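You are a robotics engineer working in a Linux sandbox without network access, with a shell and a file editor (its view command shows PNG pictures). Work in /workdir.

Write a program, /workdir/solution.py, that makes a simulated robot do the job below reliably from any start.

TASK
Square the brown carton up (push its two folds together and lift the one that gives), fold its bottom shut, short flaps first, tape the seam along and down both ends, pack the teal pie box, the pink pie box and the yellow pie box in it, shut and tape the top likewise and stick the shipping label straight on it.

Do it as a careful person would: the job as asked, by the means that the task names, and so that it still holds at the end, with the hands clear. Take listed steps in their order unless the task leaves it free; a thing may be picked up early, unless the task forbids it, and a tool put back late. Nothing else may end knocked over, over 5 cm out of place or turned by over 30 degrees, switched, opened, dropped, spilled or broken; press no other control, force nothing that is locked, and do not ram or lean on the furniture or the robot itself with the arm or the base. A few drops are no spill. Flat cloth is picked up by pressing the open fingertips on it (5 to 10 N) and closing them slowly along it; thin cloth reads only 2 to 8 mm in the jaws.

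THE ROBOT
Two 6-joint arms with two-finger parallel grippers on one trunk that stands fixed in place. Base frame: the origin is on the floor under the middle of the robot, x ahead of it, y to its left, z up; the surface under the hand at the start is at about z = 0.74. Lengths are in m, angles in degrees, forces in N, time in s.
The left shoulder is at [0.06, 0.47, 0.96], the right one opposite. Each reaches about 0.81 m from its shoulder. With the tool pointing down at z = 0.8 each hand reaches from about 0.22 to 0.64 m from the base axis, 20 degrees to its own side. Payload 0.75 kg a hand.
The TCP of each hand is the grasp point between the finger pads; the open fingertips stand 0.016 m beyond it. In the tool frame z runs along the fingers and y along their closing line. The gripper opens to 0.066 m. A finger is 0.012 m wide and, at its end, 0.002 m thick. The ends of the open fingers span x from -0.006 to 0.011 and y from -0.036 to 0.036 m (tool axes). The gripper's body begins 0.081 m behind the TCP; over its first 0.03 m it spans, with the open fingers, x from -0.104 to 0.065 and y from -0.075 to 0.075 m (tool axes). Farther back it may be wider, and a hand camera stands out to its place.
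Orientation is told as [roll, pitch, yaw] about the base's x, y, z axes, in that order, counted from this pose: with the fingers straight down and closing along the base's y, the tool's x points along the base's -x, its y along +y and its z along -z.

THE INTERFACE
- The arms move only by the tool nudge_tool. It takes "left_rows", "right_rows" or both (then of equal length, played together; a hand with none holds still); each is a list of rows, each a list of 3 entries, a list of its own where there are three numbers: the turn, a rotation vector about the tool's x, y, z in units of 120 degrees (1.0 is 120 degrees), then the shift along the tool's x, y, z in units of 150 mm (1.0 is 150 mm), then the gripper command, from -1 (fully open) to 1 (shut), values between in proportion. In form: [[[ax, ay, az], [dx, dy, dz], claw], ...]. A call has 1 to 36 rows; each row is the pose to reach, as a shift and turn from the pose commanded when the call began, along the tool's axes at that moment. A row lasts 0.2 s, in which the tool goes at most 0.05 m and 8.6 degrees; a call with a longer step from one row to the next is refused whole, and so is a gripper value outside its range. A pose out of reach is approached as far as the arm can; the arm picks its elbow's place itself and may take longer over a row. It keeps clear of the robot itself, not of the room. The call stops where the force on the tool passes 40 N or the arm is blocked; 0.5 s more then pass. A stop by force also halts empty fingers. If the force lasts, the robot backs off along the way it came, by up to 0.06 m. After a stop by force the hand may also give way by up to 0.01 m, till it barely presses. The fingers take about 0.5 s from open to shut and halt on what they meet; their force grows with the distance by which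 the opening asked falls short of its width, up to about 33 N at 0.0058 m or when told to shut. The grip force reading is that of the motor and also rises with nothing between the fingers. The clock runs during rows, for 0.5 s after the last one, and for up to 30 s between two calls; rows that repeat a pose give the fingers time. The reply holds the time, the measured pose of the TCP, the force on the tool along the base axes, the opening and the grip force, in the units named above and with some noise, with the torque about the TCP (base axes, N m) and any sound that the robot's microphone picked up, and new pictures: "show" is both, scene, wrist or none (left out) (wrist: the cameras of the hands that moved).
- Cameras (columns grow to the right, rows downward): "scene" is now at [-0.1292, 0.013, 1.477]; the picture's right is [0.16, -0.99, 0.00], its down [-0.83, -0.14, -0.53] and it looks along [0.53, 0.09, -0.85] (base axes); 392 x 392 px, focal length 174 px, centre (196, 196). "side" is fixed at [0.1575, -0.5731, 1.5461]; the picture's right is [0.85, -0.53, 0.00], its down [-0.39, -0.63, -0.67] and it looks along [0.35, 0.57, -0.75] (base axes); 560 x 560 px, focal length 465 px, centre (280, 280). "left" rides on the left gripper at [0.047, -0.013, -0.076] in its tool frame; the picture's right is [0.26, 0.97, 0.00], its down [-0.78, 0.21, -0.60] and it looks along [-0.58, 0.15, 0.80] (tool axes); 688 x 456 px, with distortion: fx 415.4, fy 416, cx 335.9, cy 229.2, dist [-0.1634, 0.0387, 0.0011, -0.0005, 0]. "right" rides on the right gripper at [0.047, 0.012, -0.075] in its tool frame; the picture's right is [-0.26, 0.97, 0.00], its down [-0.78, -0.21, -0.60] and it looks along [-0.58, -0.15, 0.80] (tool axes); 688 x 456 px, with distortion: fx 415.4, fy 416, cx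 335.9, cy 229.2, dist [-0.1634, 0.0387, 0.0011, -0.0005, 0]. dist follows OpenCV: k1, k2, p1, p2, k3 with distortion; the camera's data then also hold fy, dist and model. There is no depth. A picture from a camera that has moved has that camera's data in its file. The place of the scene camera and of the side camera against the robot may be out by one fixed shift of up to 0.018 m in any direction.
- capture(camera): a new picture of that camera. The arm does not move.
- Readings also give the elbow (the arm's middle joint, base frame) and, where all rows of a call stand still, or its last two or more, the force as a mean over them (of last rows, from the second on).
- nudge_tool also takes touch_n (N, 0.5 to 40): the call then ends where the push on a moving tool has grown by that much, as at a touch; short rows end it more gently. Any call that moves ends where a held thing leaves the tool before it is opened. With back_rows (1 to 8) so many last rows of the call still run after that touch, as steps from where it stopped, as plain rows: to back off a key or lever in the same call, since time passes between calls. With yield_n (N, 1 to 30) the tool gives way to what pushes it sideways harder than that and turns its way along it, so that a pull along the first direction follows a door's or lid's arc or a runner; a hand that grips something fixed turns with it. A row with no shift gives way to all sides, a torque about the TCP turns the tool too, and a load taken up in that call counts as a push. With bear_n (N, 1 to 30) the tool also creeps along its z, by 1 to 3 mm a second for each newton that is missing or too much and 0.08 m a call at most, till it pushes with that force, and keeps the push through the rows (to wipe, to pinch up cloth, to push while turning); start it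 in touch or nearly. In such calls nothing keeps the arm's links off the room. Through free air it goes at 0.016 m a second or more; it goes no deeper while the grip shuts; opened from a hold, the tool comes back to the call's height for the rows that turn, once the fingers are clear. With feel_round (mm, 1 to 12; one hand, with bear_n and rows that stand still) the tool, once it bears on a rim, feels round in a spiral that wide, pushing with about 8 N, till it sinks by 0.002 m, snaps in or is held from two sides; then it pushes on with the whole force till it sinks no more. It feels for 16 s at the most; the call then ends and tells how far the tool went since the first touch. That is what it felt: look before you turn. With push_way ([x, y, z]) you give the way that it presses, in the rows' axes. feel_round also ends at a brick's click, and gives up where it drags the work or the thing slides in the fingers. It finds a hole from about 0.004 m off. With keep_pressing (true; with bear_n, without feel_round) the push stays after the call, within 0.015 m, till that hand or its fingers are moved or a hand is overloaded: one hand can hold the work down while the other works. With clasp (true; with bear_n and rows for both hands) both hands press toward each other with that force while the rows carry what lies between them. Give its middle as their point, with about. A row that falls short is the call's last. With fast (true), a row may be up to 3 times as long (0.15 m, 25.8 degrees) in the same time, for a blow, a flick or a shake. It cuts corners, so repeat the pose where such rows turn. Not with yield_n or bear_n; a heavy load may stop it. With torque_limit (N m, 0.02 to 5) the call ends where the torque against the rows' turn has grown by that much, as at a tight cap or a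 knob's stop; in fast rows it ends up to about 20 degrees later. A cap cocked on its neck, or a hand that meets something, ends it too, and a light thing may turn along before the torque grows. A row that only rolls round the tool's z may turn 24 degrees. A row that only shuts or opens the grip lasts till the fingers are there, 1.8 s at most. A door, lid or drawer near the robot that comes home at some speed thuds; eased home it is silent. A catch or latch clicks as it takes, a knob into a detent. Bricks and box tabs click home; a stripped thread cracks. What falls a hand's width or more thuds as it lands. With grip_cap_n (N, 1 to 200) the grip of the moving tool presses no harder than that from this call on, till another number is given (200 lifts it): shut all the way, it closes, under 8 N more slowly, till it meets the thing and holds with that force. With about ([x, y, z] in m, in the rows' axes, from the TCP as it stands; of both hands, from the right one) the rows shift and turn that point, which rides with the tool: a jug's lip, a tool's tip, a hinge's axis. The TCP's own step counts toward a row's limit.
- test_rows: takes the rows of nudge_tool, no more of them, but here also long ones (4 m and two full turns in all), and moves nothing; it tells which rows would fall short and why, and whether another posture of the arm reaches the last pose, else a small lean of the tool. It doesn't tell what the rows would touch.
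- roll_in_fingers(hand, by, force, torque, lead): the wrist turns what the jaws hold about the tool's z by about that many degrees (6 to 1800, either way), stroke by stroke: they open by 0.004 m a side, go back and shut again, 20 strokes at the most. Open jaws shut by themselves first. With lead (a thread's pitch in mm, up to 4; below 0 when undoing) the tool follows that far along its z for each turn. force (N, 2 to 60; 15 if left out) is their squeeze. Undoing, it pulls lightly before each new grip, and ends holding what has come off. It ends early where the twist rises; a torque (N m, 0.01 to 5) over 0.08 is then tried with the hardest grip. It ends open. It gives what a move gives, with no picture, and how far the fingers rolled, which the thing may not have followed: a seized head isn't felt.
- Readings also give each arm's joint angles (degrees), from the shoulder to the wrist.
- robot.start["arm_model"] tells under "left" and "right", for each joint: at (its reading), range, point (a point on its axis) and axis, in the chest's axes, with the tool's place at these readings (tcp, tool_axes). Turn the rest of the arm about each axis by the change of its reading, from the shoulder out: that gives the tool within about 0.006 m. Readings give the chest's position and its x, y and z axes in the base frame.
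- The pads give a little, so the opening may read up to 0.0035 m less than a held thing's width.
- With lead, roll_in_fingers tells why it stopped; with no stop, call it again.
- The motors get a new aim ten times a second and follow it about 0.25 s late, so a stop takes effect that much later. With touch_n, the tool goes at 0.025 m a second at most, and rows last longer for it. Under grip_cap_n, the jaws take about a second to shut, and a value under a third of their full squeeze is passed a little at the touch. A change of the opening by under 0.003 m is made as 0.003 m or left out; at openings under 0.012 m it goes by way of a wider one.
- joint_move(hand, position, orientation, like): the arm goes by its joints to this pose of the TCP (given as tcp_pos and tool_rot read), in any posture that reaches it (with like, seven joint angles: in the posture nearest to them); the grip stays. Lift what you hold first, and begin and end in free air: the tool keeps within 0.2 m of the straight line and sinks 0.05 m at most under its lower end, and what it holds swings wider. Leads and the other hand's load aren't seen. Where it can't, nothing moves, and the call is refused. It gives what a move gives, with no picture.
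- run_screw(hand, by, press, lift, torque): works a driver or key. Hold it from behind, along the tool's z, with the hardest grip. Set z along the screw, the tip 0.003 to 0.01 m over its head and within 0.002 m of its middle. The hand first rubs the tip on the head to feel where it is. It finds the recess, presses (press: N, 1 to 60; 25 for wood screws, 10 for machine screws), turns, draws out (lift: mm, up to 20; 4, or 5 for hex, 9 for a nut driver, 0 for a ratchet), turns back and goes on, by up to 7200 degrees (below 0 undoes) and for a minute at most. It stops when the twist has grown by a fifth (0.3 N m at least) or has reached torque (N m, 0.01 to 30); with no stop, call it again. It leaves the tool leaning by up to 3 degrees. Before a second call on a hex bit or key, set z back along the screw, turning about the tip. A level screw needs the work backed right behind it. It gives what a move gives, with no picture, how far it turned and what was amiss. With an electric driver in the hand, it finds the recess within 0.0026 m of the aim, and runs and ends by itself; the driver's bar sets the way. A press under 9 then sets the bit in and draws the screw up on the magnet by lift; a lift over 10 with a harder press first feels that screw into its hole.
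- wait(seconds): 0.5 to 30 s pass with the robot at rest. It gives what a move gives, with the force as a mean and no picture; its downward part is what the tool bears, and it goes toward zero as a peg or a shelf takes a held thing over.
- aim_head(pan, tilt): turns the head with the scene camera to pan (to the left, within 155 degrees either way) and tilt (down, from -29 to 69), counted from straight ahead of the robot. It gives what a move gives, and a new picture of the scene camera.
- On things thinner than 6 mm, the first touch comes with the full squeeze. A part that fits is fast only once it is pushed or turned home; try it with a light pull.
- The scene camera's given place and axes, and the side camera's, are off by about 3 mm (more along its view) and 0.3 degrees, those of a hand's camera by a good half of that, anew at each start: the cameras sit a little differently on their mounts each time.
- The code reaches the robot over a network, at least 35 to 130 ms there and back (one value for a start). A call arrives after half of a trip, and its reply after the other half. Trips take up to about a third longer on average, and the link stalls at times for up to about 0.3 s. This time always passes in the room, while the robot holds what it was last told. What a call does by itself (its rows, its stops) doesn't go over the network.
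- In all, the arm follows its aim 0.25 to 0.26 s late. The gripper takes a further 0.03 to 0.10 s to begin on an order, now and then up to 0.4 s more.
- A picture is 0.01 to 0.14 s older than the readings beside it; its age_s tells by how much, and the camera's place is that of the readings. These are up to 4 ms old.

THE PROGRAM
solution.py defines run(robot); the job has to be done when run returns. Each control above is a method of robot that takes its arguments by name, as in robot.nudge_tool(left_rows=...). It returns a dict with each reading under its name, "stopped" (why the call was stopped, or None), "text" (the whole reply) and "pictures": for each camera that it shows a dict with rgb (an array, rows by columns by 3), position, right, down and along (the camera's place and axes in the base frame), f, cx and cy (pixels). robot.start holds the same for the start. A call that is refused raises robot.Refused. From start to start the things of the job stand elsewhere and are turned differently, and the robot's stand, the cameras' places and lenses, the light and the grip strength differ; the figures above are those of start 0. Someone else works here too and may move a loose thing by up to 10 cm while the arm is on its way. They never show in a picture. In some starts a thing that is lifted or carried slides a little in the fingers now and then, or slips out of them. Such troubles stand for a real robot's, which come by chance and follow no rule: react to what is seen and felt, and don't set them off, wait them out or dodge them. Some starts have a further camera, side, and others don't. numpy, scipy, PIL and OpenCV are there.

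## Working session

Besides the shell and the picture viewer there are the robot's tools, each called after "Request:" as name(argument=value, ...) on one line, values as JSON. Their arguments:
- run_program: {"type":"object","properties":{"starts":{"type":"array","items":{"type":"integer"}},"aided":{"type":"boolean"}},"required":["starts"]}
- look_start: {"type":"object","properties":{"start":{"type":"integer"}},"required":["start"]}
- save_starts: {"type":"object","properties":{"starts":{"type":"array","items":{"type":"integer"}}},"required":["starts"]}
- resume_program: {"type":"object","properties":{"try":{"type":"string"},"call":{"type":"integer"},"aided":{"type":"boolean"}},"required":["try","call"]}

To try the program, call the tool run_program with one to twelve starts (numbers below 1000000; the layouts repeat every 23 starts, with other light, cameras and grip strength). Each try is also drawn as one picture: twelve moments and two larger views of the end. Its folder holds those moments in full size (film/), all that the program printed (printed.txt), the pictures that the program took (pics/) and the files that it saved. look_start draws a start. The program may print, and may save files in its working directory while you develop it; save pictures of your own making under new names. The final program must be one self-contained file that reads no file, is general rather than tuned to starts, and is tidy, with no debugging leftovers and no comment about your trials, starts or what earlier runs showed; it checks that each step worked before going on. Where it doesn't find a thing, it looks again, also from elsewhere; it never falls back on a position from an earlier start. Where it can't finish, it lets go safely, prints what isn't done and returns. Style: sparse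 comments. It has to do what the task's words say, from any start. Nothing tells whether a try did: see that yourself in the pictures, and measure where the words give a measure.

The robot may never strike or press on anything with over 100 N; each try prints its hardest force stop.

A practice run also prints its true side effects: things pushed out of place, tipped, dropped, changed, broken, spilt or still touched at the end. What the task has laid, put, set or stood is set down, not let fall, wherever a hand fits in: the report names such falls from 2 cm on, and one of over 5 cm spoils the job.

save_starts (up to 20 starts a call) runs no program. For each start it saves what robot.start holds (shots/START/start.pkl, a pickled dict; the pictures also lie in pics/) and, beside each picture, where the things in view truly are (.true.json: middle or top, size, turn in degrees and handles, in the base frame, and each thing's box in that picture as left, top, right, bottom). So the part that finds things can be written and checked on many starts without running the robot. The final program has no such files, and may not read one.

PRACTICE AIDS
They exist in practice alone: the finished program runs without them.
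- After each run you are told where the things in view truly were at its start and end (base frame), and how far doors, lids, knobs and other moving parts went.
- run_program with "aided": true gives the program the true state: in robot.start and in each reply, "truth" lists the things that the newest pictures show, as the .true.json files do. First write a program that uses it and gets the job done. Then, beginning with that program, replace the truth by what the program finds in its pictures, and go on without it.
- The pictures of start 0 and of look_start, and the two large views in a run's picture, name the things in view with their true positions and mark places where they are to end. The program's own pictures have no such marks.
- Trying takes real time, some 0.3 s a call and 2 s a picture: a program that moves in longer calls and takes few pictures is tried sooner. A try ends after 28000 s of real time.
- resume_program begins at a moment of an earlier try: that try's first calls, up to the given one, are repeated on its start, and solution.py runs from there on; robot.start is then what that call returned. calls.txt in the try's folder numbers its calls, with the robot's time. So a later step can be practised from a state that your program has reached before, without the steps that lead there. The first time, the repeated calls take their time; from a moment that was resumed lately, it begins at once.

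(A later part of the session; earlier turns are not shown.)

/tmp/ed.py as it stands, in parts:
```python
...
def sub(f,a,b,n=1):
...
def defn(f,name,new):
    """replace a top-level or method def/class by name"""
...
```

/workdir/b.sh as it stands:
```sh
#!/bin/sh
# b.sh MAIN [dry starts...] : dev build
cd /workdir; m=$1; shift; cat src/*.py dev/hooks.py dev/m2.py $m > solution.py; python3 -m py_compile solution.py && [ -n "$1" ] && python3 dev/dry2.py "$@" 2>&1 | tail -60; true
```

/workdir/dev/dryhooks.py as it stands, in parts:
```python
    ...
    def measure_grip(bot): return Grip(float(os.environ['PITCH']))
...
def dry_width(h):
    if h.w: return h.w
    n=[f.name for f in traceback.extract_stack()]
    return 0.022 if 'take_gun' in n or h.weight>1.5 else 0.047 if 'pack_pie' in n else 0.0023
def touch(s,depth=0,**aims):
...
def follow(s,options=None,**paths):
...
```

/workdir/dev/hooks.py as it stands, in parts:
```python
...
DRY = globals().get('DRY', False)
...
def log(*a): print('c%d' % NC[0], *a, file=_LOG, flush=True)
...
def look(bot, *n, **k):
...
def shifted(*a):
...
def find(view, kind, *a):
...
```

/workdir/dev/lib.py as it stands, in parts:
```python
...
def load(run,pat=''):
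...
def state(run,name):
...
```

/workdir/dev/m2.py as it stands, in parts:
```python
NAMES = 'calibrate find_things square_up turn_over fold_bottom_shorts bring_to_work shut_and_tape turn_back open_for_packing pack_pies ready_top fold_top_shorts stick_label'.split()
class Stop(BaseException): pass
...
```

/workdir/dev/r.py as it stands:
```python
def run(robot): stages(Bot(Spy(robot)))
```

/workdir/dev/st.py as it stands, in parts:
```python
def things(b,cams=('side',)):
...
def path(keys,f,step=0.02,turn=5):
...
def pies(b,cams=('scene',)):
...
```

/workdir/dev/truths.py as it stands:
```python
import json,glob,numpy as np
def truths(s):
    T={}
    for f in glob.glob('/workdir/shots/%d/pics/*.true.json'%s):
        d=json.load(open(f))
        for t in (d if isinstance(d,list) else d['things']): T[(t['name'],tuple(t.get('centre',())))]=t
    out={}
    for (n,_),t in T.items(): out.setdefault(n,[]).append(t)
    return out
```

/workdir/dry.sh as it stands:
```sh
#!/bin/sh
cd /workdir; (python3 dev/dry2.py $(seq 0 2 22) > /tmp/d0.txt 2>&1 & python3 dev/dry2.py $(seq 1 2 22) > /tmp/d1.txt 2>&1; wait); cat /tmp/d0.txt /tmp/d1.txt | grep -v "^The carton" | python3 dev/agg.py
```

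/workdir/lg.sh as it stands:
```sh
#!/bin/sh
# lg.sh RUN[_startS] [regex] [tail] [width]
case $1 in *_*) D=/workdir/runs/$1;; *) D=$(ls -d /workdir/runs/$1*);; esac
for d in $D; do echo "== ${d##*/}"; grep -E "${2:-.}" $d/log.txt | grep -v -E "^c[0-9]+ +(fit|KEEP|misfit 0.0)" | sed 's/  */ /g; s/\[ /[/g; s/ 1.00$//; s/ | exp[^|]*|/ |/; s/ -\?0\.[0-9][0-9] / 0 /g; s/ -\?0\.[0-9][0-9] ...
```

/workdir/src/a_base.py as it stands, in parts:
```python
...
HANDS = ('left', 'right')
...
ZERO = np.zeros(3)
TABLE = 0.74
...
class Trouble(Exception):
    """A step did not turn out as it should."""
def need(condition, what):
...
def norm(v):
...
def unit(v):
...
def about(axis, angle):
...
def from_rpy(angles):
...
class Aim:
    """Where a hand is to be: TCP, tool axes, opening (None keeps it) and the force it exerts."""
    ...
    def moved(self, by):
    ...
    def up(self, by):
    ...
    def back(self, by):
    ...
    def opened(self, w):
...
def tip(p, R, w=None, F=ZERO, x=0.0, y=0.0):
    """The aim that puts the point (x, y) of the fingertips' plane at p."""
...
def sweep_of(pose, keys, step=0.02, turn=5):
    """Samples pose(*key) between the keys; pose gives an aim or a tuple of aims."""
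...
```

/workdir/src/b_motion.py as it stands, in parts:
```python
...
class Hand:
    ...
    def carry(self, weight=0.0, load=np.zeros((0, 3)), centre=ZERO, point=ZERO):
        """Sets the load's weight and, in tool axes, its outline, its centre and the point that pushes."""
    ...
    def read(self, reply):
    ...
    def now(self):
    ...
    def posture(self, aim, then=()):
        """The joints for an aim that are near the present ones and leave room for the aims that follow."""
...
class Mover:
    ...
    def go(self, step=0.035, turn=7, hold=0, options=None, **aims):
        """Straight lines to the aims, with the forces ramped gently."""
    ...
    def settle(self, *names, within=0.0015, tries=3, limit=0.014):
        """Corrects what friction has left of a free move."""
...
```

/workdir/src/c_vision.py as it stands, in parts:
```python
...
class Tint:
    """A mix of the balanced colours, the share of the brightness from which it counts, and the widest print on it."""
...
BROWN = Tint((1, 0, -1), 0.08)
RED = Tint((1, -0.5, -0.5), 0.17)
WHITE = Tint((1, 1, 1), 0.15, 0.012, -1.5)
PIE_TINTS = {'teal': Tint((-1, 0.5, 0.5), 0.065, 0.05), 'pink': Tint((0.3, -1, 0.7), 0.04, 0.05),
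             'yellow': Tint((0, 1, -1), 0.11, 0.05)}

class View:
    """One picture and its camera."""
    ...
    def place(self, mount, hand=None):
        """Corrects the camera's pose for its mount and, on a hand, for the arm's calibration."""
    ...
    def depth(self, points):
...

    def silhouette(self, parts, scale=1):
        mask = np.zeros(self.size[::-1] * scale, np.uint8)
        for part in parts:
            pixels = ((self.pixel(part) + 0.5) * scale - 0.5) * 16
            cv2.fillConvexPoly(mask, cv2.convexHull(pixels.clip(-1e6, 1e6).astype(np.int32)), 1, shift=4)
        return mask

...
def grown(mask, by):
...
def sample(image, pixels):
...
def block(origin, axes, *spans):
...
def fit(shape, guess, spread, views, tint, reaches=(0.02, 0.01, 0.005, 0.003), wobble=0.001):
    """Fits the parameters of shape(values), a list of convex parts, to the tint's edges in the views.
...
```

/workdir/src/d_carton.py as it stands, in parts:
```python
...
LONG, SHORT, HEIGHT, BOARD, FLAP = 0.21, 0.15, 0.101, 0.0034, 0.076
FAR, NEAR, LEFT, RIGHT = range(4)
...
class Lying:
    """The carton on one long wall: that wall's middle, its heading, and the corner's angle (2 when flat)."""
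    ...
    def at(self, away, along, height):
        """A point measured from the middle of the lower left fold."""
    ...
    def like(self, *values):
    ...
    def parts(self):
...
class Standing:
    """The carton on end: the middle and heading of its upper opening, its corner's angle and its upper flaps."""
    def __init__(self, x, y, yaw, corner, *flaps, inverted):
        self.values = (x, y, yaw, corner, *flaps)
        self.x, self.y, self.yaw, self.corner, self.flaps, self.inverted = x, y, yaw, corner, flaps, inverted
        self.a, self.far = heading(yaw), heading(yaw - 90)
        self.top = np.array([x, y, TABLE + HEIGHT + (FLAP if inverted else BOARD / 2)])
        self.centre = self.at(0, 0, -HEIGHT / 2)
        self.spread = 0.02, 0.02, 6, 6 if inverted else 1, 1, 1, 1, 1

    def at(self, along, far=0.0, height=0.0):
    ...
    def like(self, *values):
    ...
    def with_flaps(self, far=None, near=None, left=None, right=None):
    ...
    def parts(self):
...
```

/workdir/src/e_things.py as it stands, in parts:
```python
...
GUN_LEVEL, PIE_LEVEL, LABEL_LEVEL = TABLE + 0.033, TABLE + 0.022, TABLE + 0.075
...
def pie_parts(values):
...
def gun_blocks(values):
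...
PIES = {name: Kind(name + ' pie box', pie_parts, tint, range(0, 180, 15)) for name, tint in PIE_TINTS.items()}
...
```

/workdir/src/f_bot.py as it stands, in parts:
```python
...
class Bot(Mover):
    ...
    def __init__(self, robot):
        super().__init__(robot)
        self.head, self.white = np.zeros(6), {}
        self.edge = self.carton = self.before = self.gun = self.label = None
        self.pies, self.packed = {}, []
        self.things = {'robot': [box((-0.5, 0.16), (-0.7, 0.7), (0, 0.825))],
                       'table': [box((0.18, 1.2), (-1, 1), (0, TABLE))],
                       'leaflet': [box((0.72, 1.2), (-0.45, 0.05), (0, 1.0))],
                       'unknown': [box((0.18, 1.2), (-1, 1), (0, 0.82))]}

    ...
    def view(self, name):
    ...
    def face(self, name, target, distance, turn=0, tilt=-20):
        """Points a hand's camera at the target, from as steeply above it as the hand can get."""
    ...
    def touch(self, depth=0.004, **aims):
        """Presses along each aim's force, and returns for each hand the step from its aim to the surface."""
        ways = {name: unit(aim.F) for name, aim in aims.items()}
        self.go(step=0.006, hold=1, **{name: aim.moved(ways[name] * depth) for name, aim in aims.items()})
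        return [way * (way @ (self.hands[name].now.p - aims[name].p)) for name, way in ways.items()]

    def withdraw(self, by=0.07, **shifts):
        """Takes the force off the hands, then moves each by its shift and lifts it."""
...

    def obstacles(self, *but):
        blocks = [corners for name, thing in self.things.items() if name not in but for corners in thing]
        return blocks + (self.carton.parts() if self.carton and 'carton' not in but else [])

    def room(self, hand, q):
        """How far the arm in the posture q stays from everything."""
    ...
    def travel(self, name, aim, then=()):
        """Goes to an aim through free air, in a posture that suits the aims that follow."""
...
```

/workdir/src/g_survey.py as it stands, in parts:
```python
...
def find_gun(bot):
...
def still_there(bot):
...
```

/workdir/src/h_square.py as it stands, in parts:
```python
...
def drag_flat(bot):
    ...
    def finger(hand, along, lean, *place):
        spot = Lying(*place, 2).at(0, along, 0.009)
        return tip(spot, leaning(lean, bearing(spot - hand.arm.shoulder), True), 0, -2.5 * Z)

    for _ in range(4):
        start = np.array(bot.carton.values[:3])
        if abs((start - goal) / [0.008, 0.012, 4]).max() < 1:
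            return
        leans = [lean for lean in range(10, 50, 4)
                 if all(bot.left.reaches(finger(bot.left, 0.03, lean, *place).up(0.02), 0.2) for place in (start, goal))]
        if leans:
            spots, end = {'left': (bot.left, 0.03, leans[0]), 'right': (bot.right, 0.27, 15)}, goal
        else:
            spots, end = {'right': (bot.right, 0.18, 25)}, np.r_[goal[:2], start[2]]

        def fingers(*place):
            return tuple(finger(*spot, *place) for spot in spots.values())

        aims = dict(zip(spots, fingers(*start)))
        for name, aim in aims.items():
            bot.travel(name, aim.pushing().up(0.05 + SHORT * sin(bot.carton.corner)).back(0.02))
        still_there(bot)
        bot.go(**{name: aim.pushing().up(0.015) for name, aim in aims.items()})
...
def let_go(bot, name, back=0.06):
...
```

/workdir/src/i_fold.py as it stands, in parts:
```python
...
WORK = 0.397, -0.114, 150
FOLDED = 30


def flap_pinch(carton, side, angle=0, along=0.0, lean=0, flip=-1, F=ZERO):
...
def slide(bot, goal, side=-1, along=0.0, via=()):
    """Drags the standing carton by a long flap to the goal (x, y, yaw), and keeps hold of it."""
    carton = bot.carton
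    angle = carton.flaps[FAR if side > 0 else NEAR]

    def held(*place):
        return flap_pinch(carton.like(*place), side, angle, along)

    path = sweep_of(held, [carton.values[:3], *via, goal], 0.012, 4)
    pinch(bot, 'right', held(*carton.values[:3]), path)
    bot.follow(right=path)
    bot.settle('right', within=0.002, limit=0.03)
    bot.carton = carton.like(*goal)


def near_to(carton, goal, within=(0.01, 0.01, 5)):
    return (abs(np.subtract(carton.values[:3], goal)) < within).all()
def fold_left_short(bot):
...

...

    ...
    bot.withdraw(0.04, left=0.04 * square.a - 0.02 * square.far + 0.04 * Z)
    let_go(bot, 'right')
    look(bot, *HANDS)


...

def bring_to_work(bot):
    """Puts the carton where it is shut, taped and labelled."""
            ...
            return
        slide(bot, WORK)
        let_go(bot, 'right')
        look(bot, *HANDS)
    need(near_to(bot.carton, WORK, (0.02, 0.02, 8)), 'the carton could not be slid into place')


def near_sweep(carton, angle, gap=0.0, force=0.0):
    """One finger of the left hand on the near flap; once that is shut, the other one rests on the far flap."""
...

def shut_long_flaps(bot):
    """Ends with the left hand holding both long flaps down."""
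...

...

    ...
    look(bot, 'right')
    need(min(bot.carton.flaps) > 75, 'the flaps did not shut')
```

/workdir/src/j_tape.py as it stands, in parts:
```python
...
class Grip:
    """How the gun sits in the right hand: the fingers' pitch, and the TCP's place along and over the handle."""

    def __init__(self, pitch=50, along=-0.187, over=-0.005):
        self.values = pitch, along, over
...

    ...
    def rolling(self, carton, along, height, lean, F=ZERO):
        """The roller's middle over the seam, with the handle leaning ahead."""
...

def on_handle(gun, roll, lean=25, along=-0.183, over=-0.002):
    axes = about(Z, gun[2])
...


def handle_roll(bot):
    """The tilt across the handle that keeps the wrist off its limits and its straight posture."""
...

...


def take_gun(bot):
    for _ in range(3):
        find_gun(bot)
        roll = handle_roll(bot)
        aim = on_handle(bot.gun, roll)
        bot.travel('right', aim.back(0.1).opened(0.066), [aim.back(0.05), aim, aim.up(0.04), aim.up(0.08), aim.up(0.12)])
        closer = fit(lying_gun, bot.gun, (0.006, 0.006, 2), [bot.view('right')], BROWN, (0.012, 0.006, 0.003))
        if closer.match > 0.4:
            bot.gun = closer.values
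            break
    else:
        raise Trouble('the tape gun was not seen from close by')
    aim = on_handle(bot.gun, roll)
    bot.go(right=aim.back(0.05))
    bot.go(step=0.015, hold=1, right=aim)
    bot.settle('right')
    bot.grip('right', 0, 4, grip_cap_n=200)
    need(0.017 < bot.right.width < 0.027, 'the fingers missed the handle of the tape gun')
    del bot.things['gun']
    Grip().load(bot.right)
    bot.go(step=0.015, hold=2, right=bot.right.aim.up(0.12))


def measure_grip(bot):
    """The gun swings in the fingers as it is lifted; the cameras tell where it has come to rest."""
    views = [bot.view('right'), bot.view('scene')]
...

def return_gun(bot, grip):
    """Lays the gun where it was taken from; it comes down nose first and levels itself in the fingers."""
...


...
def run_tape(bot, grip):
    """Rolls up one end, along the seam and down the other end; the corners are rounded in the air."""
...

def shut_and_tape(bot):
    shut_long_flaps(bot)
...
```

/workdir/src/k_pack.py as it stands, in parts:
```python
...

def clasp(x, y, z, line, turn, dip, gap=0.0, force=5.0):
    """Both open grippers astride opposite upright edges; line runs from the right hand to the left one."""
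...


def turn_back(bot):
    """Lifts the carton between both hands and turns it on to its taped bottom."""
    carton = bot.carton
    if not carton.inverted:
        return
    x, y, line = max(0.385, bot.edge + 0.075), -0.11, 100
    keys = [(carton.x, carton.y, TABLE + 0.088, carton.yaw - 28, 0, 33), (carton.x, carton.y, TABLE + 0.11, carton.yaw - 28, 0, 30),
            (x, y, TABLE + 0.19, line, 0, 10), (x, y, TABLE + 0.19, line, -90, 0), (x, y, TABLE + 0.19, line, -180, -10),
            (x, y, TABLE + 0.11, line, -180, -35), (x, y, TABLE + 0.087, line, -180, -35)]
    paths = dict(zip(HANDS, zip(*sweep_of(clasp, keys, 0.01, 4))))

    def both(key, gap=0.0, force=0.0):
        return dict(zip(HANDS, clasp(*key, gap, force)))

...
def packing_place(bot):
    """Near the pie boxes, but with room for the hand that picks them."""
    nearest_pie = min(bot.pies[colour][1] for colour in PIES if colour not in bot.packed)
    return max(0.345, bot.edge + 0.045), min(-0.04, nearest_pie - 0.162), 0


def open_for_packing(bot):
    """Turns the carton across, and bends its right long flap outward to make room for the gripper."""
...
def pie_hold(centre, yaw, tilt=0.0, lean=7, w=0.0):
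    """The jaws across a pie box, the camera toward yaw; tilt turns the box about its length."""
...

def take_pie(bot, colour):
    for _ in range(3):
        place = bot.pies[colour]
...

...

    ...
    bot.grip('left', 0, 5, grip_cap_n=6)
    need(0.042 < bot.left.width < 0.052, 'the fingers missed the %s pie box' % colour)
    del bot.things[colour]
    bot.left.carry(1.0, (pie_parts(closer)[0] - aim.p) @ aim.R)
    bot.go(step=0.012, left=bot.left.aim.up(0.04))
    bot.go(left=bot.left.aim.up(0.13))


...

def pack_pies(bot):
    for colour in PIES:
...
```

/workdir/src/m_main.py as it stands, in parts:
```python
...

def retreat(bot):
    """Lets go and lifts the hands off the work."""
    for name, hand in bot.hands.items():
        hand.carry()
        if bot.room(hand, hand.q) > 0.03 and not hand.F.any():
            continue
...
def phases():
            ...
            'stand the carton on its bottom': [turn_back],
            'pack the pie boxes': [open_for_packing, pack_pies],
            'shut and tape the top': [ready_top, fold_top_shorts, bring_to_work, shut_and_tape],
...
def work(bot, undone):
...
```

```bash
cd /workdir && cat > /tmp/e.py <<'E'
exec(open('/workdir/dev/ed.py').read())
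sub('c_vision.py',"Tint((0, 1, -1), 0.11, 0.05)","Tint((-0.3, 1.3, -1), 0.1, 0.05)")
sub('c_vision.py',"RED = Tint(","TAPE = Tint((1, 0, -1), 0.21)\nRED = Tint(")
sub('c_vision.py','''    def silhouette(self''','''    def shows(self, tint, spot, normal):
        """Whether the tint is seen at a spot on a face."""
        pixel = self.pixel(spot)
        facing = unit(self.p - spot) @ normal > 0.15 and self.depth(spot) > 0 and self.inside(pixel)
        return facing and sample(self.share(tint), pixel[None, None])[0, 0] > tint.share

    def area(self, tint, parts):
        """About how many square metres of the tint show within the parts' silhouette."""
        tinted = ~grown((self.share(tint) < tint.share) | (self.light < 0.6), 1)
        return (tinted * self.silhouette(parts)).sum() / self.scale ** 2

    def silhouette(self''')
sub('f_bot.py','''    def obstacles(self''','''    def release(self, name):
        """Lets go and lifts the hand off the work."""
        hand = self.hands[name]
        hand.carry()
        if self.room(hand, hand.q) < 0.03 or hand.F.any():
            free = hand.now.opened(min(0.066, max(hand.w, hand.width + 0.012)))
            for aim in (free, free.back(0.05), free.back(0.05).up(0.08)):
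                with suppress(Trouble):
                    self.go(step=0.015, hold=1, **{name: aim})

    def obstacles(self''')
sub('f_bot.py','self.gun = self.label = None','self.gun = self.gun_home = self.label = None')
defn('m_main.py','retreat','''
def retreat(bot):
    for name in HANDS:
        bot.release(name)
''')
# ---- gun
sub('j_tape.py','pitch=50, along=-0.187, over=-0.005','pitch=42, along=-0.184, over=-0.006')
defn('j_tape.py','on_handle','''
def on_handle(gun, roll, lean, along=-0.183, over=-0.007):
    axes = about(Z, gun[2])
    R = axes @ about(X, roll) @ from_rpy((0, -lean, 0)) @ about(Z, 180)
    return Aim(np.r_[gun[:2], GUN_LEVEL] + axes @ [along, 0.033, over], R, 0.04)
''')
defn('j_tape.py','handle_roll','''
def handle_tilts(bot, gun):
    """The fingers' tilts across and along the handle that keep the wrist off its limits and its straight posture."""
    def merit(tilts):
        aim = on_handle(gun, *tilts)
        ease = bot.right.ease([aim.back(by) for by in (0.08, 0.04, 0)] + [aim.up(by) for by in (0.04, 0.08, 0.12)])
        return min(ease, 0.2) - 0.008 * tilts[0] + 0.006 * tilts[1]

    return max(((roll, lean) for roll in (-12, -6, 0, 6, 12) for lean in (25, 20, 15)), key=merit)


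def holds_gun(bot):
    return bot.right.w == 0 and 0.017 < bot.right.width < 0.032
''')
defn('j_tape.py','take_gun','''
def take_gun(bot):
    for _ in range(3):
        find_gun(bot)
        tilts = handle_tilts(bot, bot.gun)
        aim = on_handle(bot.gun, *tilts)
        bot.travel('right', aim.back(0.1).opened(0.066), [aim.back(0.05), aim, aim.up(0.04), aim.up(0.08), aim.up(0.12)])
        closer = fit(lying_gun, bot.gun, (0.006, 0.006, 2), [bot.view('right')], BROWN, (0.012, 0.006, 0.003))
        if closer.match > 0.4:
            bot.gun = closer.values
            break
    else:
        raise Trouble('the tape gun was not seen from close by')
    aim = on_handle(bot.gun, *tilts)
    bot.go(right=aim.back(0.05))
    bot.go(step=0.015, hold=1, right=aim)
    bot.settle('right', within=0.002)
    bot.grip('right', 0, 4, grip_cap_n=200)
    need(holds_gun(bot), 'the fingers missed the handle of the tape gun')
    if bot.gun_home is None:
        bot.gun_home = bot.gun
    del bot.things['gun']
    Grip().load(bot.right)
    bot.go(step=0.012, hold=2, right=bot.right.aim.up(0.12))
''')
defn('j_tape.py','return_gun','''
def return_gun(bot, grip=Grip()):
    """Lays the gun where it was taken from; it comes down nose first and levels itself in the fingers."""
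    hand, home = bot.right, bot.gun_home
    if not holds_gun(bot):
        return bot.release('right')
    roll, lean = handle_tilts(bot, home)
    aim = on_handle(home, roll, lean + 3, *grip.values[1:]).opened(0)
    bot.travel('right', aim.up(0.13), [aim.up(0.08), aim.up(0.04), aim, aim.back(0.04), aim.back(0.08)])
    bot.go(step=0.02, right=aim.up(0.1))
    hand.weight = 2
    bot.go(step=0.008, right=aim.up(0.02))
    hand.carry()
    bot.go(step=0.005, hold=1, right=aim.up(0.003))
    bot.grip('right', 0.04)
    bot.go(right=hand.aim.back(0.08))
    bot.gun, bot.gun_home, bot.things['gun'] = home, None, gun_blocks(home)


def fetch_gun(bot, tries=3):
    """Brings the gun over the carton while the left hand stays where it is; returns how it sits in the fingers."""
    course = [Grip().rolling(bot.carton, *key)
              for key in ((-0.14, 0.035, -15), (-0.12, -0.05, -15), (0, 0.015, 10), (0.12, -0.05, 60))]
    try:
        take_gun(bot)
        bot.travel('right', course[0], course)
        bot.settle('right', limit=0.03)
        return measure_grip(bot)
    except Trouble as trouble:
        return_gun(bot)
        need(tries > 1, str(trouble))
        return fetch_gun(bot, tries - 1)
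''')
defn('j_tape.py','shut_and_tape','''
def taped(bot):
    """Looks whether the tape holds the flaps and runs along the whole seam and down both ends."""
    views = look(bot, *HANDS)
    carton = bot.carton
    if not carton.shut:
        return False
    bot.face('right', carton.at(-LONG / 2, 0, -0.03), 0.25, 70, 20)
    views.append(bot.view('right'))
    spots = [(carton.at(along, 0, BOARD / 2), Z) for along in np.linspace(-0.093, 0.093, 19)]
    spots += [(carton.at(end * (LONG / 2 + BOARD), 0, -down), end * carton.a) for end in (-1, 1) for down in (0.015, 0.033)]
    return all(any(view.shows(TAPE, *spot) for view in views) for spot in spots)


def shut_and_tape(bot):
    if not bot.carton.shut:
        shut_long_flaps(bot)
    elif taped(bot):
        return
    else:
        hold_flaps(bot)
        look(bot, 'right')
    grip = fetch_gun(bot)
    grip.load(bot.right)
    try:
        still_there(bot)
        run_tape(bot, grip)
    finally:
        return_gun(bot, grip)
    need(taped(bot), 'the tape is not complete')
''')
sub('d_carton.py',"        self.spread = 0.02, 0.02, 6, 6 if inverted","        self.shut = min(flaps) > 75\n        self.spread = 0.02, 0.02, 6, 6 if inverted")
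sub('i_fold.py','''    carton = bot.carton
    near = min(carton.flaps[NEAR], 80)
    start = near_sweep(carton, near, 0.016)
    bot.travel('left', start.up(0.04), [near_sweep(carton, angle) for angle in range(0, 91, 15)])
    bot.go(step=0.015, left=start)
    bot.settle('left', within=0.003)
    bot.go(step=0.006, left=near_sweep(carton, near))
    bot.follow(left=[near_sweep(carton, angle, force=np.interp((angle - near) / (90 - near), (0, 0.33, 1), (1, 4, 7)))
                     for angle in np.linspace(near, 90, 18)])
    bot.go(hold=1, left=near_sweep(carton, 90, force=9))
    bot.carton = carton.with_flaps(90, 90, 90, 90)
''','''    hold_flaps(bot)
''')
sub('i_fold.py','''def shut_long_flaps(bot):''','''def hold_flaps(bot):
    """The left hand sweeps the near flap shut and stays on both long flaps."""
    carton = bot.carton
    near = min(carton.flaps[NEAR], 89)
    start = near_sweep(carton, near, 0.016)
    bot.travel('left', start.up(0.04), [near_sweep(carton, angle) for angle in range(0, 91, 15)])
    bot.go(step=0.015, left=start)
    bot.settle('left', within=0.003)
    bot.go(step=0.006, left=near_sweep(carton, near))
    bot.follow(left=[near_sweep(carton, near + (90 - near) * share, force=np.interp(share, (0, 0.33, 1), (1, 4, 7)))
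                     for share in np.linspace(0, 1, 18)])
    bot.go(hold=1, left=near_sweep(carton, 90, force=9))
    bot.carton = carton.with_flaps(90, 90, 90, 90)


def shut_long_flaps(bot):''')
sub('i_fold.py',"need(min(bot.carton.flaps) > 75, 'the flaps did not shut')","need(bot.carton.shut, 'the flaps did not shut')")
# ---- clasp
src=open('/workdir/src/k_pack.py').read(); i=src.index('def clasp'); j=src.index('def turn_back'); clasp=src[i:j]
defn('k_pack.py','clasp','')
defn('i_fold.py','bring_to_work',clasp+'''def between_hands(bot, keys, result):
    """Clasps the carton where it stands, carries it through the keys and lets go."""
    carton = bot.carton
    keys = [(carton.x, carton.y, CLASP_LEVEL, carton.yaw - 28, 0, 33), *keys]
    paths = dict(zip(HANDS, zip(*sweep_of(clasp, keys, 0.01, 4))))

    def both(key, gap=0.0, force=0.0):
        return dict(zip(HANDS, clasp(*key, gap, force)))

    for name, aim in both(keys[0], 0.02).items():
        bot.travel(name, aim.up(0.13), paths[name])
    still_there(bot)
    bot.go(**both(keys[0], 0.02))
    bot.go(step=0.015, **both(keys[0], 0.006))
    bot.settle(*HANDS)
    bot.left.firm = bot.right.firm = True
    try:
        bot.go(hold=2, **both(keys[0], force=5))
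        bot.follow(**paths)
        bot.go(hold=1, **both(keys[-1]))
    finally:
        bot.left.firm = bot.right.firm = False
    bot.carton = result
    bot.go(**both(keys[-1], 0.05))
    bot.withdraw(0.11, left=ZERO, right=ZERO)
    look(bot, *HANDS, also=[carton])


def bring_to_work(bot):
    """Puts the carton where it is shut, taped and labelled."""
    for _ in range(3):
        carton = bot.carton = bot.carton.facing(WORK[2] - 20)
        folded = max(carton.flaps[FAR], carton.flaps[NEAR]) > FOLDED
        if near_to(carton, WORK, (0.016, 0.016, 7) if folded else (0.01, 0.01, 5)):
            return
        if folded:
            between_hands(bot, [(*WORK[:2], CLASP_LEVEL, WORK[2] - 28, 0, 33)], carton.like(*WORK))
        else:
            slide(bot, WORK)
            let_go(bot, 'right')
            look(bot, *HANDS)
    need(near_to(bot.carton, WORK, (0.02, 0.02, 8)), 'the carton could not be slid into place')
''')
sub('i_fold.py','FOLDED = 30\n','FOLDED = 30\nCLASP_LEVEL = TABLE + 0.088\n')
# slide now lets go and looks by itself
sub('i_fold.py','''    bot.carton = carton.like(*goal)
''','''    bot.carton = carton.like(*goal)
    let_go(bot, 'right')
    look(bot, *HANDS)
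''')
sub('i_fold.py',', and keeps hold of it."""','."""')
sub('i_fold.py','''            slide(bot, WORK)
            let_go(bot, 'right')
            look(bot, *HANDS)
''','''            slide(bot, WORK)
''')
sub('i_fold.py','''                let_go(bot, 'right')
                look(bot, *HANDS)
''','')
sub('k_pack.py','''        let_go(bot, 'right')
        look(bot, *HANDS)
''','',2)
defn('k_pack.py','turn_back','''
def turn_back(bot):
    """Lifts the carton between both hands and turns it on to its taped bottom."""
    if not bot.carton.inverted:
        return
    carton = bot.carton
    x, y, line = max(0.385, bot.edge + 0.075), -0.11, 100
    keys = [(carton.x, carton.y, TABLE + 0.11, carton.yaw - 28, 0, 30), (x, y, TABLE + 0.19, line, 0, 10),
            (x, y, TABLE + 0.19, line, -90, 0), (x, y, TABLE + 0.19, line, -180, -10),
            (x, y, TABLE + 0.11, line, -180, -35), (x, y, TABLE + 0.087, line, -180, -35)]
    between_hands(bot, keys, Standing(x, y, line - 31, 180 - carton.corner, 0, 0, 0, 0, inverted=False))
    need(not bot.carton.inverted, 'the carton did not turn over')
''')
# ---- pies
sub('k_pack.py','''    need(0.042 < bot.left.width < 0.052, 'the fingers missed the %s pie box' % colour)
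    del bot.things[colour]
    bot.left.carry(1.0, (pie_parts(closer)[0] - aim.p) @ aim.R)
    bot.go(step=0.012, left=bot.left.aim.up(0.04))
    bot.go(left=bot.left.aim.up(0.13))
''','''    need(holds_pie(bot), 'the fingers missed the %s pie box' % colour)
    del bot.things[colour]
    bot.left.carry(1.0, (pie_parts(closer)[0] - aim.p) @ aim.R)
    return bot.left.aim
''')
sub('k_pack.py','''def take_pie(bot, colour):
''','''def holds_pie(bot):
    return bot.left.w == 0 and 0.042 < bot.left.width < 0.052


def take_pie(bot, colour):
''')
defn('k_pack.py','pack_pie','''
def in_carton(carton, along, far, height, tilt, lean, w=0.0):
    """The left hand's aim for a pie box whose middle is at that height over the table."""
    centre = carton.at(along, far) * [1, 1, 0] + Z * (TABLE + height)
    return pie_hold(centre, carton.yaw + 90, tilt, lean, w)


def way_in(along, height, tilt):
    return [(0, -0.1, 0.215, 0, 18), (0, -0.005, 0.215, 0, 18), (0, 0.004, 0.19, 0, 16), (along, 0.005, 0.12, tilt, 7),
            (along, 0.005, height, tilt, 7)]


def part_pies(bot):
    """Pushes the two boxes in the carton toward its ends."""
    inside, way = partial(in_carton, bot.carton), way_in(-0.004, 0.022, 0)
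    bot.travel('left', inside(*way[1]), [inside(*key) for key in way[1:]])
    still_there(bot)
    bot.follow(left=sweep_of(inside, way[1:]))
    bot.settle('left', within=0.003)
    bot.follow(left=[inside(*way[-1], w) for w in np.linspace(0.02, 0.066, 7)])
    for along in (0.013, -0.013, 0):
        bot.go(step=0.005, hold=1, left=inside(along, *way[-1][1:], 0.066))
    bot.follow(left=sweep_of(partial(inside, w=0.04), way[::-1]))


def pack_pie(bot, colour):
    along, height, tilt = ((0.05, 0.0335, -18), (-0.05, 0.0335, 18), (0, 0.0225, 0))[len(bot.packed)]
    inside, way = partial(in_carton, bot.carton), way_in(along, height + 0.02, tilt)
    taken = take_pie(bot, colour)
    try:
        bot.go(step=0.012, left=taken.up(0.04))
        bot.go(left=taken.up(0.17))
        still_there(bot)
        bot.travel('left', inside(*way[0]), [inside(*key) for key in way])
        bot.follow(left=sweep_of(inside, way[:4]))
        bot.settle('left')
        bot.go(step=0.02, left=inside(*way[4]))
        bot.settle('left')
        bot.go(step=0.007, hold=1, left=inside(along, 0.005, height, tilt, 7))
        need(holds_pie(bot), 'the %s pie box slipped out of the fingers' % colour)
    except Trouble:
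        put_pie_back(bot, taken)
        raise
    bot.left.carry()
    bot.grip('left', 0.057)
    bot.follow(left=sweep_of(partial(inside, w=0.057), way[::-1]))


def put_pie_back(bot, taken):
    hand = bot.left
    bot.go(step=0.02, left=hand.aim.up(max(0, TABLE + 0.22 - hand.tip[2])))
    if holds_pie(bot):
        bot.go(left=taken.up(0.2))
        bot.go(left=taken.up(0.03))
        bot.go(step=0.007, hold=1, left=taken.up(0.002))
''')
defn('k_pack.py','pack_pies','''
def look_inside(bot):
    views, carton = look(bot, *HANDS)[1:], bot.carton
    floor = block(carton.at(0, 0, -HEIGHT), (carton.a, carton.far, Z), (-0.1, 0.1), (-0.07, 0.07), (0, 0.05))
    bot.packed = [colour for colour, tint in PIE_TINTS.items() if sum(view.area(tint, [floor]) for view in views) > 3e-4]


def pack_pies(bot):
    for _ in range(5):
        look_inside(bot)
        if len(bot.packed) == len(PIES):
            return
        open_for_packing(bot)
        if len(bot.packed) == 2:
            part_pies(bot)
        pack_pie(bot, next(colour for colour in PIES if colour not in bot.packed))
    raise Trouble('the pie boxes are not all in the carton')
''')
sub('m_main.py','[open_for_packing, pack_pies]','[pack_pies]')
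sub('dev/hooks.py','open_for_packing pack_pies','open_for_packing part_pies pack_pies')
E
python3 /tmp/e.py; cat >> dev/dryhooks.py <<'E'

View.shows=lambda *a:True
DONE=[]
_pack_pie=pack_pie
def pack_pie(bot,c): _pack_pie(bot,c); DONE.append(PIE_TINTS[c])
View.area=lambda s,t,p: float(t in DONE)
E
cat >> dev/hooks.py <<'E'
_taped = taped; _look_inside = look_inside; _return_gun = return_gun
def taped(bot):
    r = _taped(bot); log('taped', r); return r
def look_inside(bot):
    _look_inside(bot); C = bot.carton
    log('inside', bot.packed, [[int(1e3 * (t['centre'] - C.at(0, 0, -HEIGHT)) @ e) for e in (C.a, C.far, Z)] for t in TRUTH.get('pie box', []) if not DRY and norm((t['centre'] - C.top)[:2]) < .12])
def return_gun(bot, *a):
    import sys; e = sys.exc_info()[1]
    if e: log('GUN TROUBLE', str(e)[:100])
    _return_gun(bot, *a)
E
./b.sh dev/r.py; export OMP_NUM_THREADS=1; ./dry.sh; cat > /tmp/a.py <<'E'
exec(open('/workdir/dev/lib.py').read())
for run in ('074_start3','074_start6','074_start7','074_start8','073_start1','073_start5','073_start13','073_start22'):
    b=state(run,'find_things'); v=load(run,'find_things_left')[0]; r=find(v,PIES['yellow'],(.44,.2),.24,b.carton.parts()); print(None if r is None else ((r-b.pies['yellow'])*[1e3,1e3,1]).round(1),end=' ')
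E
python3 /tmp/a.py
```

```text
!! dev/hooks.py 0 open_for_packing pack_pies
T/look:1254 arms n23 2:14 8:14 10:14 16:14
lift_fold:1355 r:gun n1 17:2
lift_fold:1356 r:gun n1 17:2
push_fold:1394 l:feeder n1 15:3
push_fold:1394 l:pie n1 19:-1
turn_over:1474 arms n23 2:15 6:15 13:15 0:16
shut_long:1725 rshort n23 0:12 2:12 4:12 6:12
take_gun:1803 rsing n1 15:77
take_gun:1805 r:gun n23 0:-11 2:-11 4:-11 6:-11
take_gun:1805 rsing n1 15:91
take_gun:1811 rsing n1 15:73
return_gu:1834 rsing n1 15:100
return_gu:1836 rsing n2 13:78 11:100
return_gu:1837 rsing n2 13:78 11:100
bend_flap:1974 arms n23 0:1 2:1 4:1 6:1
take_pie:2016 l:feeder n2 15:-1 12:1
take_pie:2018 l:pie n23 0:-16 2:-16 4:-16 6:-16
T/stick_lab:2137 l:carton n1 4:-1
stick_lab:2138 llim2 n1 4:2
stick_lab:2141 llim2 n1 4:-68
stick_lab:2143 l:feeder n23 0:-2 2:-2 4:-2 6:-2
stick_lab:2143 llim2 n1 4:-68
stick_lab:2144 llim2 n1 4:-51
stick_lab:2153 rshort n23 0:2 2:2 4:2 6:2
[ 0.3  0.2 -0.1] [ 0. -0.  0.] [ 0.1  0.1 -0. ] [ 0.1 -0.   0.2] [0.5 0.2 0.2] [ 0.4 -0.  -0. ] [0.1 0.  0. ] [ 0.2  0.1 -0.1] 
```

```bash
cd /workdir && cat > /tmp/e.py <<'E'
exec(open('/workdir/dev/ed.py').read())
sub('k_pack.py',"min(bot.pies[colour][1] for colour in PIES if colour not in bot.packed)","min(place[1] for place in bot.pies.values())")
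sub('k_pack.py',"min(-0.04, nearest_pie - 0.162)","np.clip(nearest_pie - 0.162, -0.085, -0.04)")
E
python3 /tmp/e.py; python3 - <<'E'
import sys; sys.path.insert(0,'/workdir/dev')
from truths import truths
print([round(min(t['centre'][1] for t in truths(s)['pie box'])-.162,3) for s in range(23)])
E
./lg.sh 074_start8 'look|TROUBLE|touch|STOP' 20 150; ./mv.sh 074_start8 58 100 q | cut -c1-170
```

```text
[-0.027, -0.041, 0.059, -0.034, -0.056, 0.035, 0.049, -0.028, -0.01, -0.048, -0.012, -0.041, -0.015, -0.039, 0.024, 0.047, -0.004, 0.077, -0.04, -0.063, -0.037, -0.037, -0.037]
== 074_start8
c62 STOP row 5 (right hand): the force on the tool passed its limit at 44 N (the readings are from after the stop)
c62 TROUBLE square_up a move was stopped: row 5 (right hand): the force on the tool passed its limit at 44 N (the reading [1401, 1297, 2200]
c77 look square_up s0.95 | got 366 -85 -90 2 | true 367 -83 -90 2
c82 STOP row 5 (right hand): the force on the tool passed its limit at 45 N (the readings are from after the stop)
c82 TROUBLE square_up a move was stopped: row 5 (right hand): the force on the tool passed its limit at 45 N (the reading [1401, 1297, 2200]
c97 look square_up s0.95 | got 367 -86 -90 2 | true 368 -84 -90 2
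c102 STOP row 5 (right hand): the force on the tool passed its limit at 45 N (the readings are from after the stop)
c102 TROUBLE square_up a move was stopped: row 5 (right hand): the force on the tool passed its limit at 45 N (the reading [1401, 1297, 2200]
58 L1294 l 356,-4,840 F-5,7,1 w0 q59,39,74,-4,52,1
59 L1294 r 355,-256,839 F1,1,2 w0 q36,9,127,1,30,-4
61 L1296 l 358,-9,780 F-5,6,2 w0 q59,46,74,-4,46,1 r 358,-254,781 F1,1,2 w0 q36,19,128,1,19,-5
62 L1001 l 359,-10,768 F-0,3,-1 w0 q59,47,74,-4,44,1 r 359,-255,770 F-2,-2,0 w0 q36,21,128,1,16,-4
65 L2059 l 359,-10,768 F2,-2,-0 w12 q59,47,74,-4,44,1
66 L2059 l 353,2,812 F7,-11,-5 w12 q59,41,78,-3,48,1
67 L2059 l 354,2,895 F-1,1,-4 w12 q59,34,73,-3,59,1
68 L2059 r 359,-255,770 F-3,-1,0 w12 q36,21,128,1,16,-4
69 L2059 r 347,-262,815 F5,4,-4 w12 q36,11,130,0,24,-4
70 L2059 r 347,-260,894 F0,0,-6 w12 q36,0,125,1,40,-4
71 L439 l 317,-5,1032 F-7,14,-7 w66 q62,38,38,-1,99,-23
73 L439 r 293,-304,1032 F0,1,-3 w66 q32,-16,112,5,80,-50
78 L1294 l 358,-4,839 F1,-1,3 w0 q59,40,74,-4,52,1
79 L1294 r 355,-258,840 F2,1,3 w0 q36,9,127,1,30,-4
81 L1296 l 360,-8,780 F-4,9,2 w0 q59,46,74,-4,46,1 r 359,-255,781 F1,1,3 w0 q36,19,128,1,19,-4
82 L1001 l 361,-10,768 F-1,1,2 w0 q59,48,74,-4,44,1 r 360,-256,770 F-1,-1,1 w0 q35,21,128,1,16,-5
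85 L2059 l 361,-11,768 F0,0,-0 w12 q59,48,74,-4,44,1
86 L2059 l 354,1,813 F7,-10,-4 w12 q59,40,78,-4,47,1
87 L2059 l 356,1,893 F0,-1,-5 w12 q59,34,73,-4,59,1
88 L2059 r 360,-256,770 F-2,-1,1 w12 q35,21,128,1,16,-5
89 L2059 r 348,-264,815 F6,4,-5 w12 q35,11,130,1,24,-5
90 L2059 r 348,-263,894 F-0,1,-5 w12 q35,0,125,1,40,-4
91 L439 l 317,-7,1030 F-5,10,-4 w66 q62,40,36,-1,101,-22
93 L439 r 293,-306,1032 F1,1,-4 w66 q32,-16,112,5,80,-50
98 L1294 l 359,-5,841 F1,-2,2 w0 q59,40,74,-4,53,1
99 L1294 r 357,-258,840 F2,-1,2 w0 q35,9,127,1,30,-4
```

```bash
cd /workdir && cat > /tmp/e.py <<'E'
exec(open('/workdir/dev/ed.py').read())
sub('f_bot.py',"self.go(step=0.006, hold=1, **{name: aim.moved(ways","self.go(step=0.003, hold=1, **{name: aim.moved(ways")
sub('h_square.py',"spot = Lying(*place, 2).at(0, along, 0.009)","spot = Lying(*place, 2).at(0, along, np.interp(along, (0, SHORT), (0.008, 0.013)))")
sub('h_square.py','''        if leans:
            spots, end = {'left': (bot.left, 0.03, leans[0]), 'right': (bot.right, 0.27, 15)}, goal
        else:
            spots, end = {'right': (bot.right, 0.18, 25)}, np.r_[goal[:2], start[2]]
''','''        if leans:
            spots, end = {'left': (bot.left, 0.03, leans[0]), 'right': (bot.right, 0.27, 15 if start[0] > 0.44 else 2)}, goal
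        else:
            spots, end = {'right': (bot.right, 0.18, 25 if start[0] > 0.44 else 10)}, np.r_[goal[:2], start[2]]
''')
sub('dev/hooks.py',"open_for_packing pack_pies".replace('open_for_packing pack_pies','pack_pies ready_top'),"part_pies pack_pies ready_top")
E
python3 /tmp/e.py; grep -n "^NAMES" dev/hooks.py; ./b.sh dev/r.py; export OMP_NUM_THREADS=1; ./dry.sh | grep -v -E "stick|take_gun|return_gu"
```

```text
!! dev/hooks.py 0 pack_pies ready_top
T/look:1254 arms n23 2:14 8:14 10:14 16:14
lift_fold:1355 r:gun n1 17:2
lift_fold:1356 r:gun n1 17:2
push_fold:1394 l:feeder n1 15:3
push_fold:1394 l:pie n1 19:-1
turn_over:1474 arms n23 2:15 6:15 13:15 0:16
shut_long:1725 rshort n23 0:12 2:12 4:12 6:12
bend_flap:1974 arms n23 0:1 2:1 4:1 6:1
take_pie:2016 l:feeder n2 15:-1 12:1
take_pie:2018 l:pie n23 0:-16 2:-16 4:-16 6:-16
part_pies:2045 llim2 n1 19:68
pack_pie:2058 lshort n1 19:3
pack_pie:2060 llim2 n1 19:71
pack_pie:2062 llim2 n1 19:48
pack_pie:2068 llim2 n1 19:48
pack_pie:2069 lshort n1 19:3
pack_pie:2069 llim2 n1 19:79
```

```bash
cd /workdir && cat > /tmp/e.py <<'E'
exec(open('/workdir/dev/ed.py').read())
sub('k_pack.py',"np.clip(nearest_pie - 0.162, -0.085, -0.04)","np.clip(nearest_pie - 0.162, -0.056, -0.04)")
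E
python3 /tmp/e.py; export OMP_NUM_THREADS=1; ./b.sh dev/r.py 19 4 | cut -c1-900
```

```text
The carton is packed, taped and labelled.
19 c612 T/look:1254 arms 14 | push_fold:1394 l:teal -1 | turn_over:1474 arms 16 | shut_long:1725 rshort 12 | take_gun:1805 r:gun -11 | take_pie:2014 l:carton 1 | take_pie:2016 l:carton 1 | take_pie:2018 l:teal -16 l:carton 1 l:pink -16 l:yellow -16 | pack_pie:2054 l:carton 1 | bend_flap:1974 arms 1 | take_gun:1805b r:gun -11 | stick_lab:2143 l:feeder -2 | stick_lab:2153 rshort 2
The carton is packed, taped and labelled.
4 c594 T/look:1254 arms 15 | turn_over:1474 arms 16 | shut_long:1725 rshort 12 | take_gun:1805 r:gun -11 | take_pie:2018 l:teal -16 l:pink -16 l:yellow -16 | bend_flap:1974 arms 1 | take_gun:1805b r:gun -11 | T/stick_lab:2137 l:carton -1 | stick_lab:2138 llim2 2 | stick_lab:2141 llim2 -68 | stick_lab:2143 llim2 -68 l:feeder -2 | stick_lab:2144 llim2 -51 | stick_lab:2153 rshort 2
```

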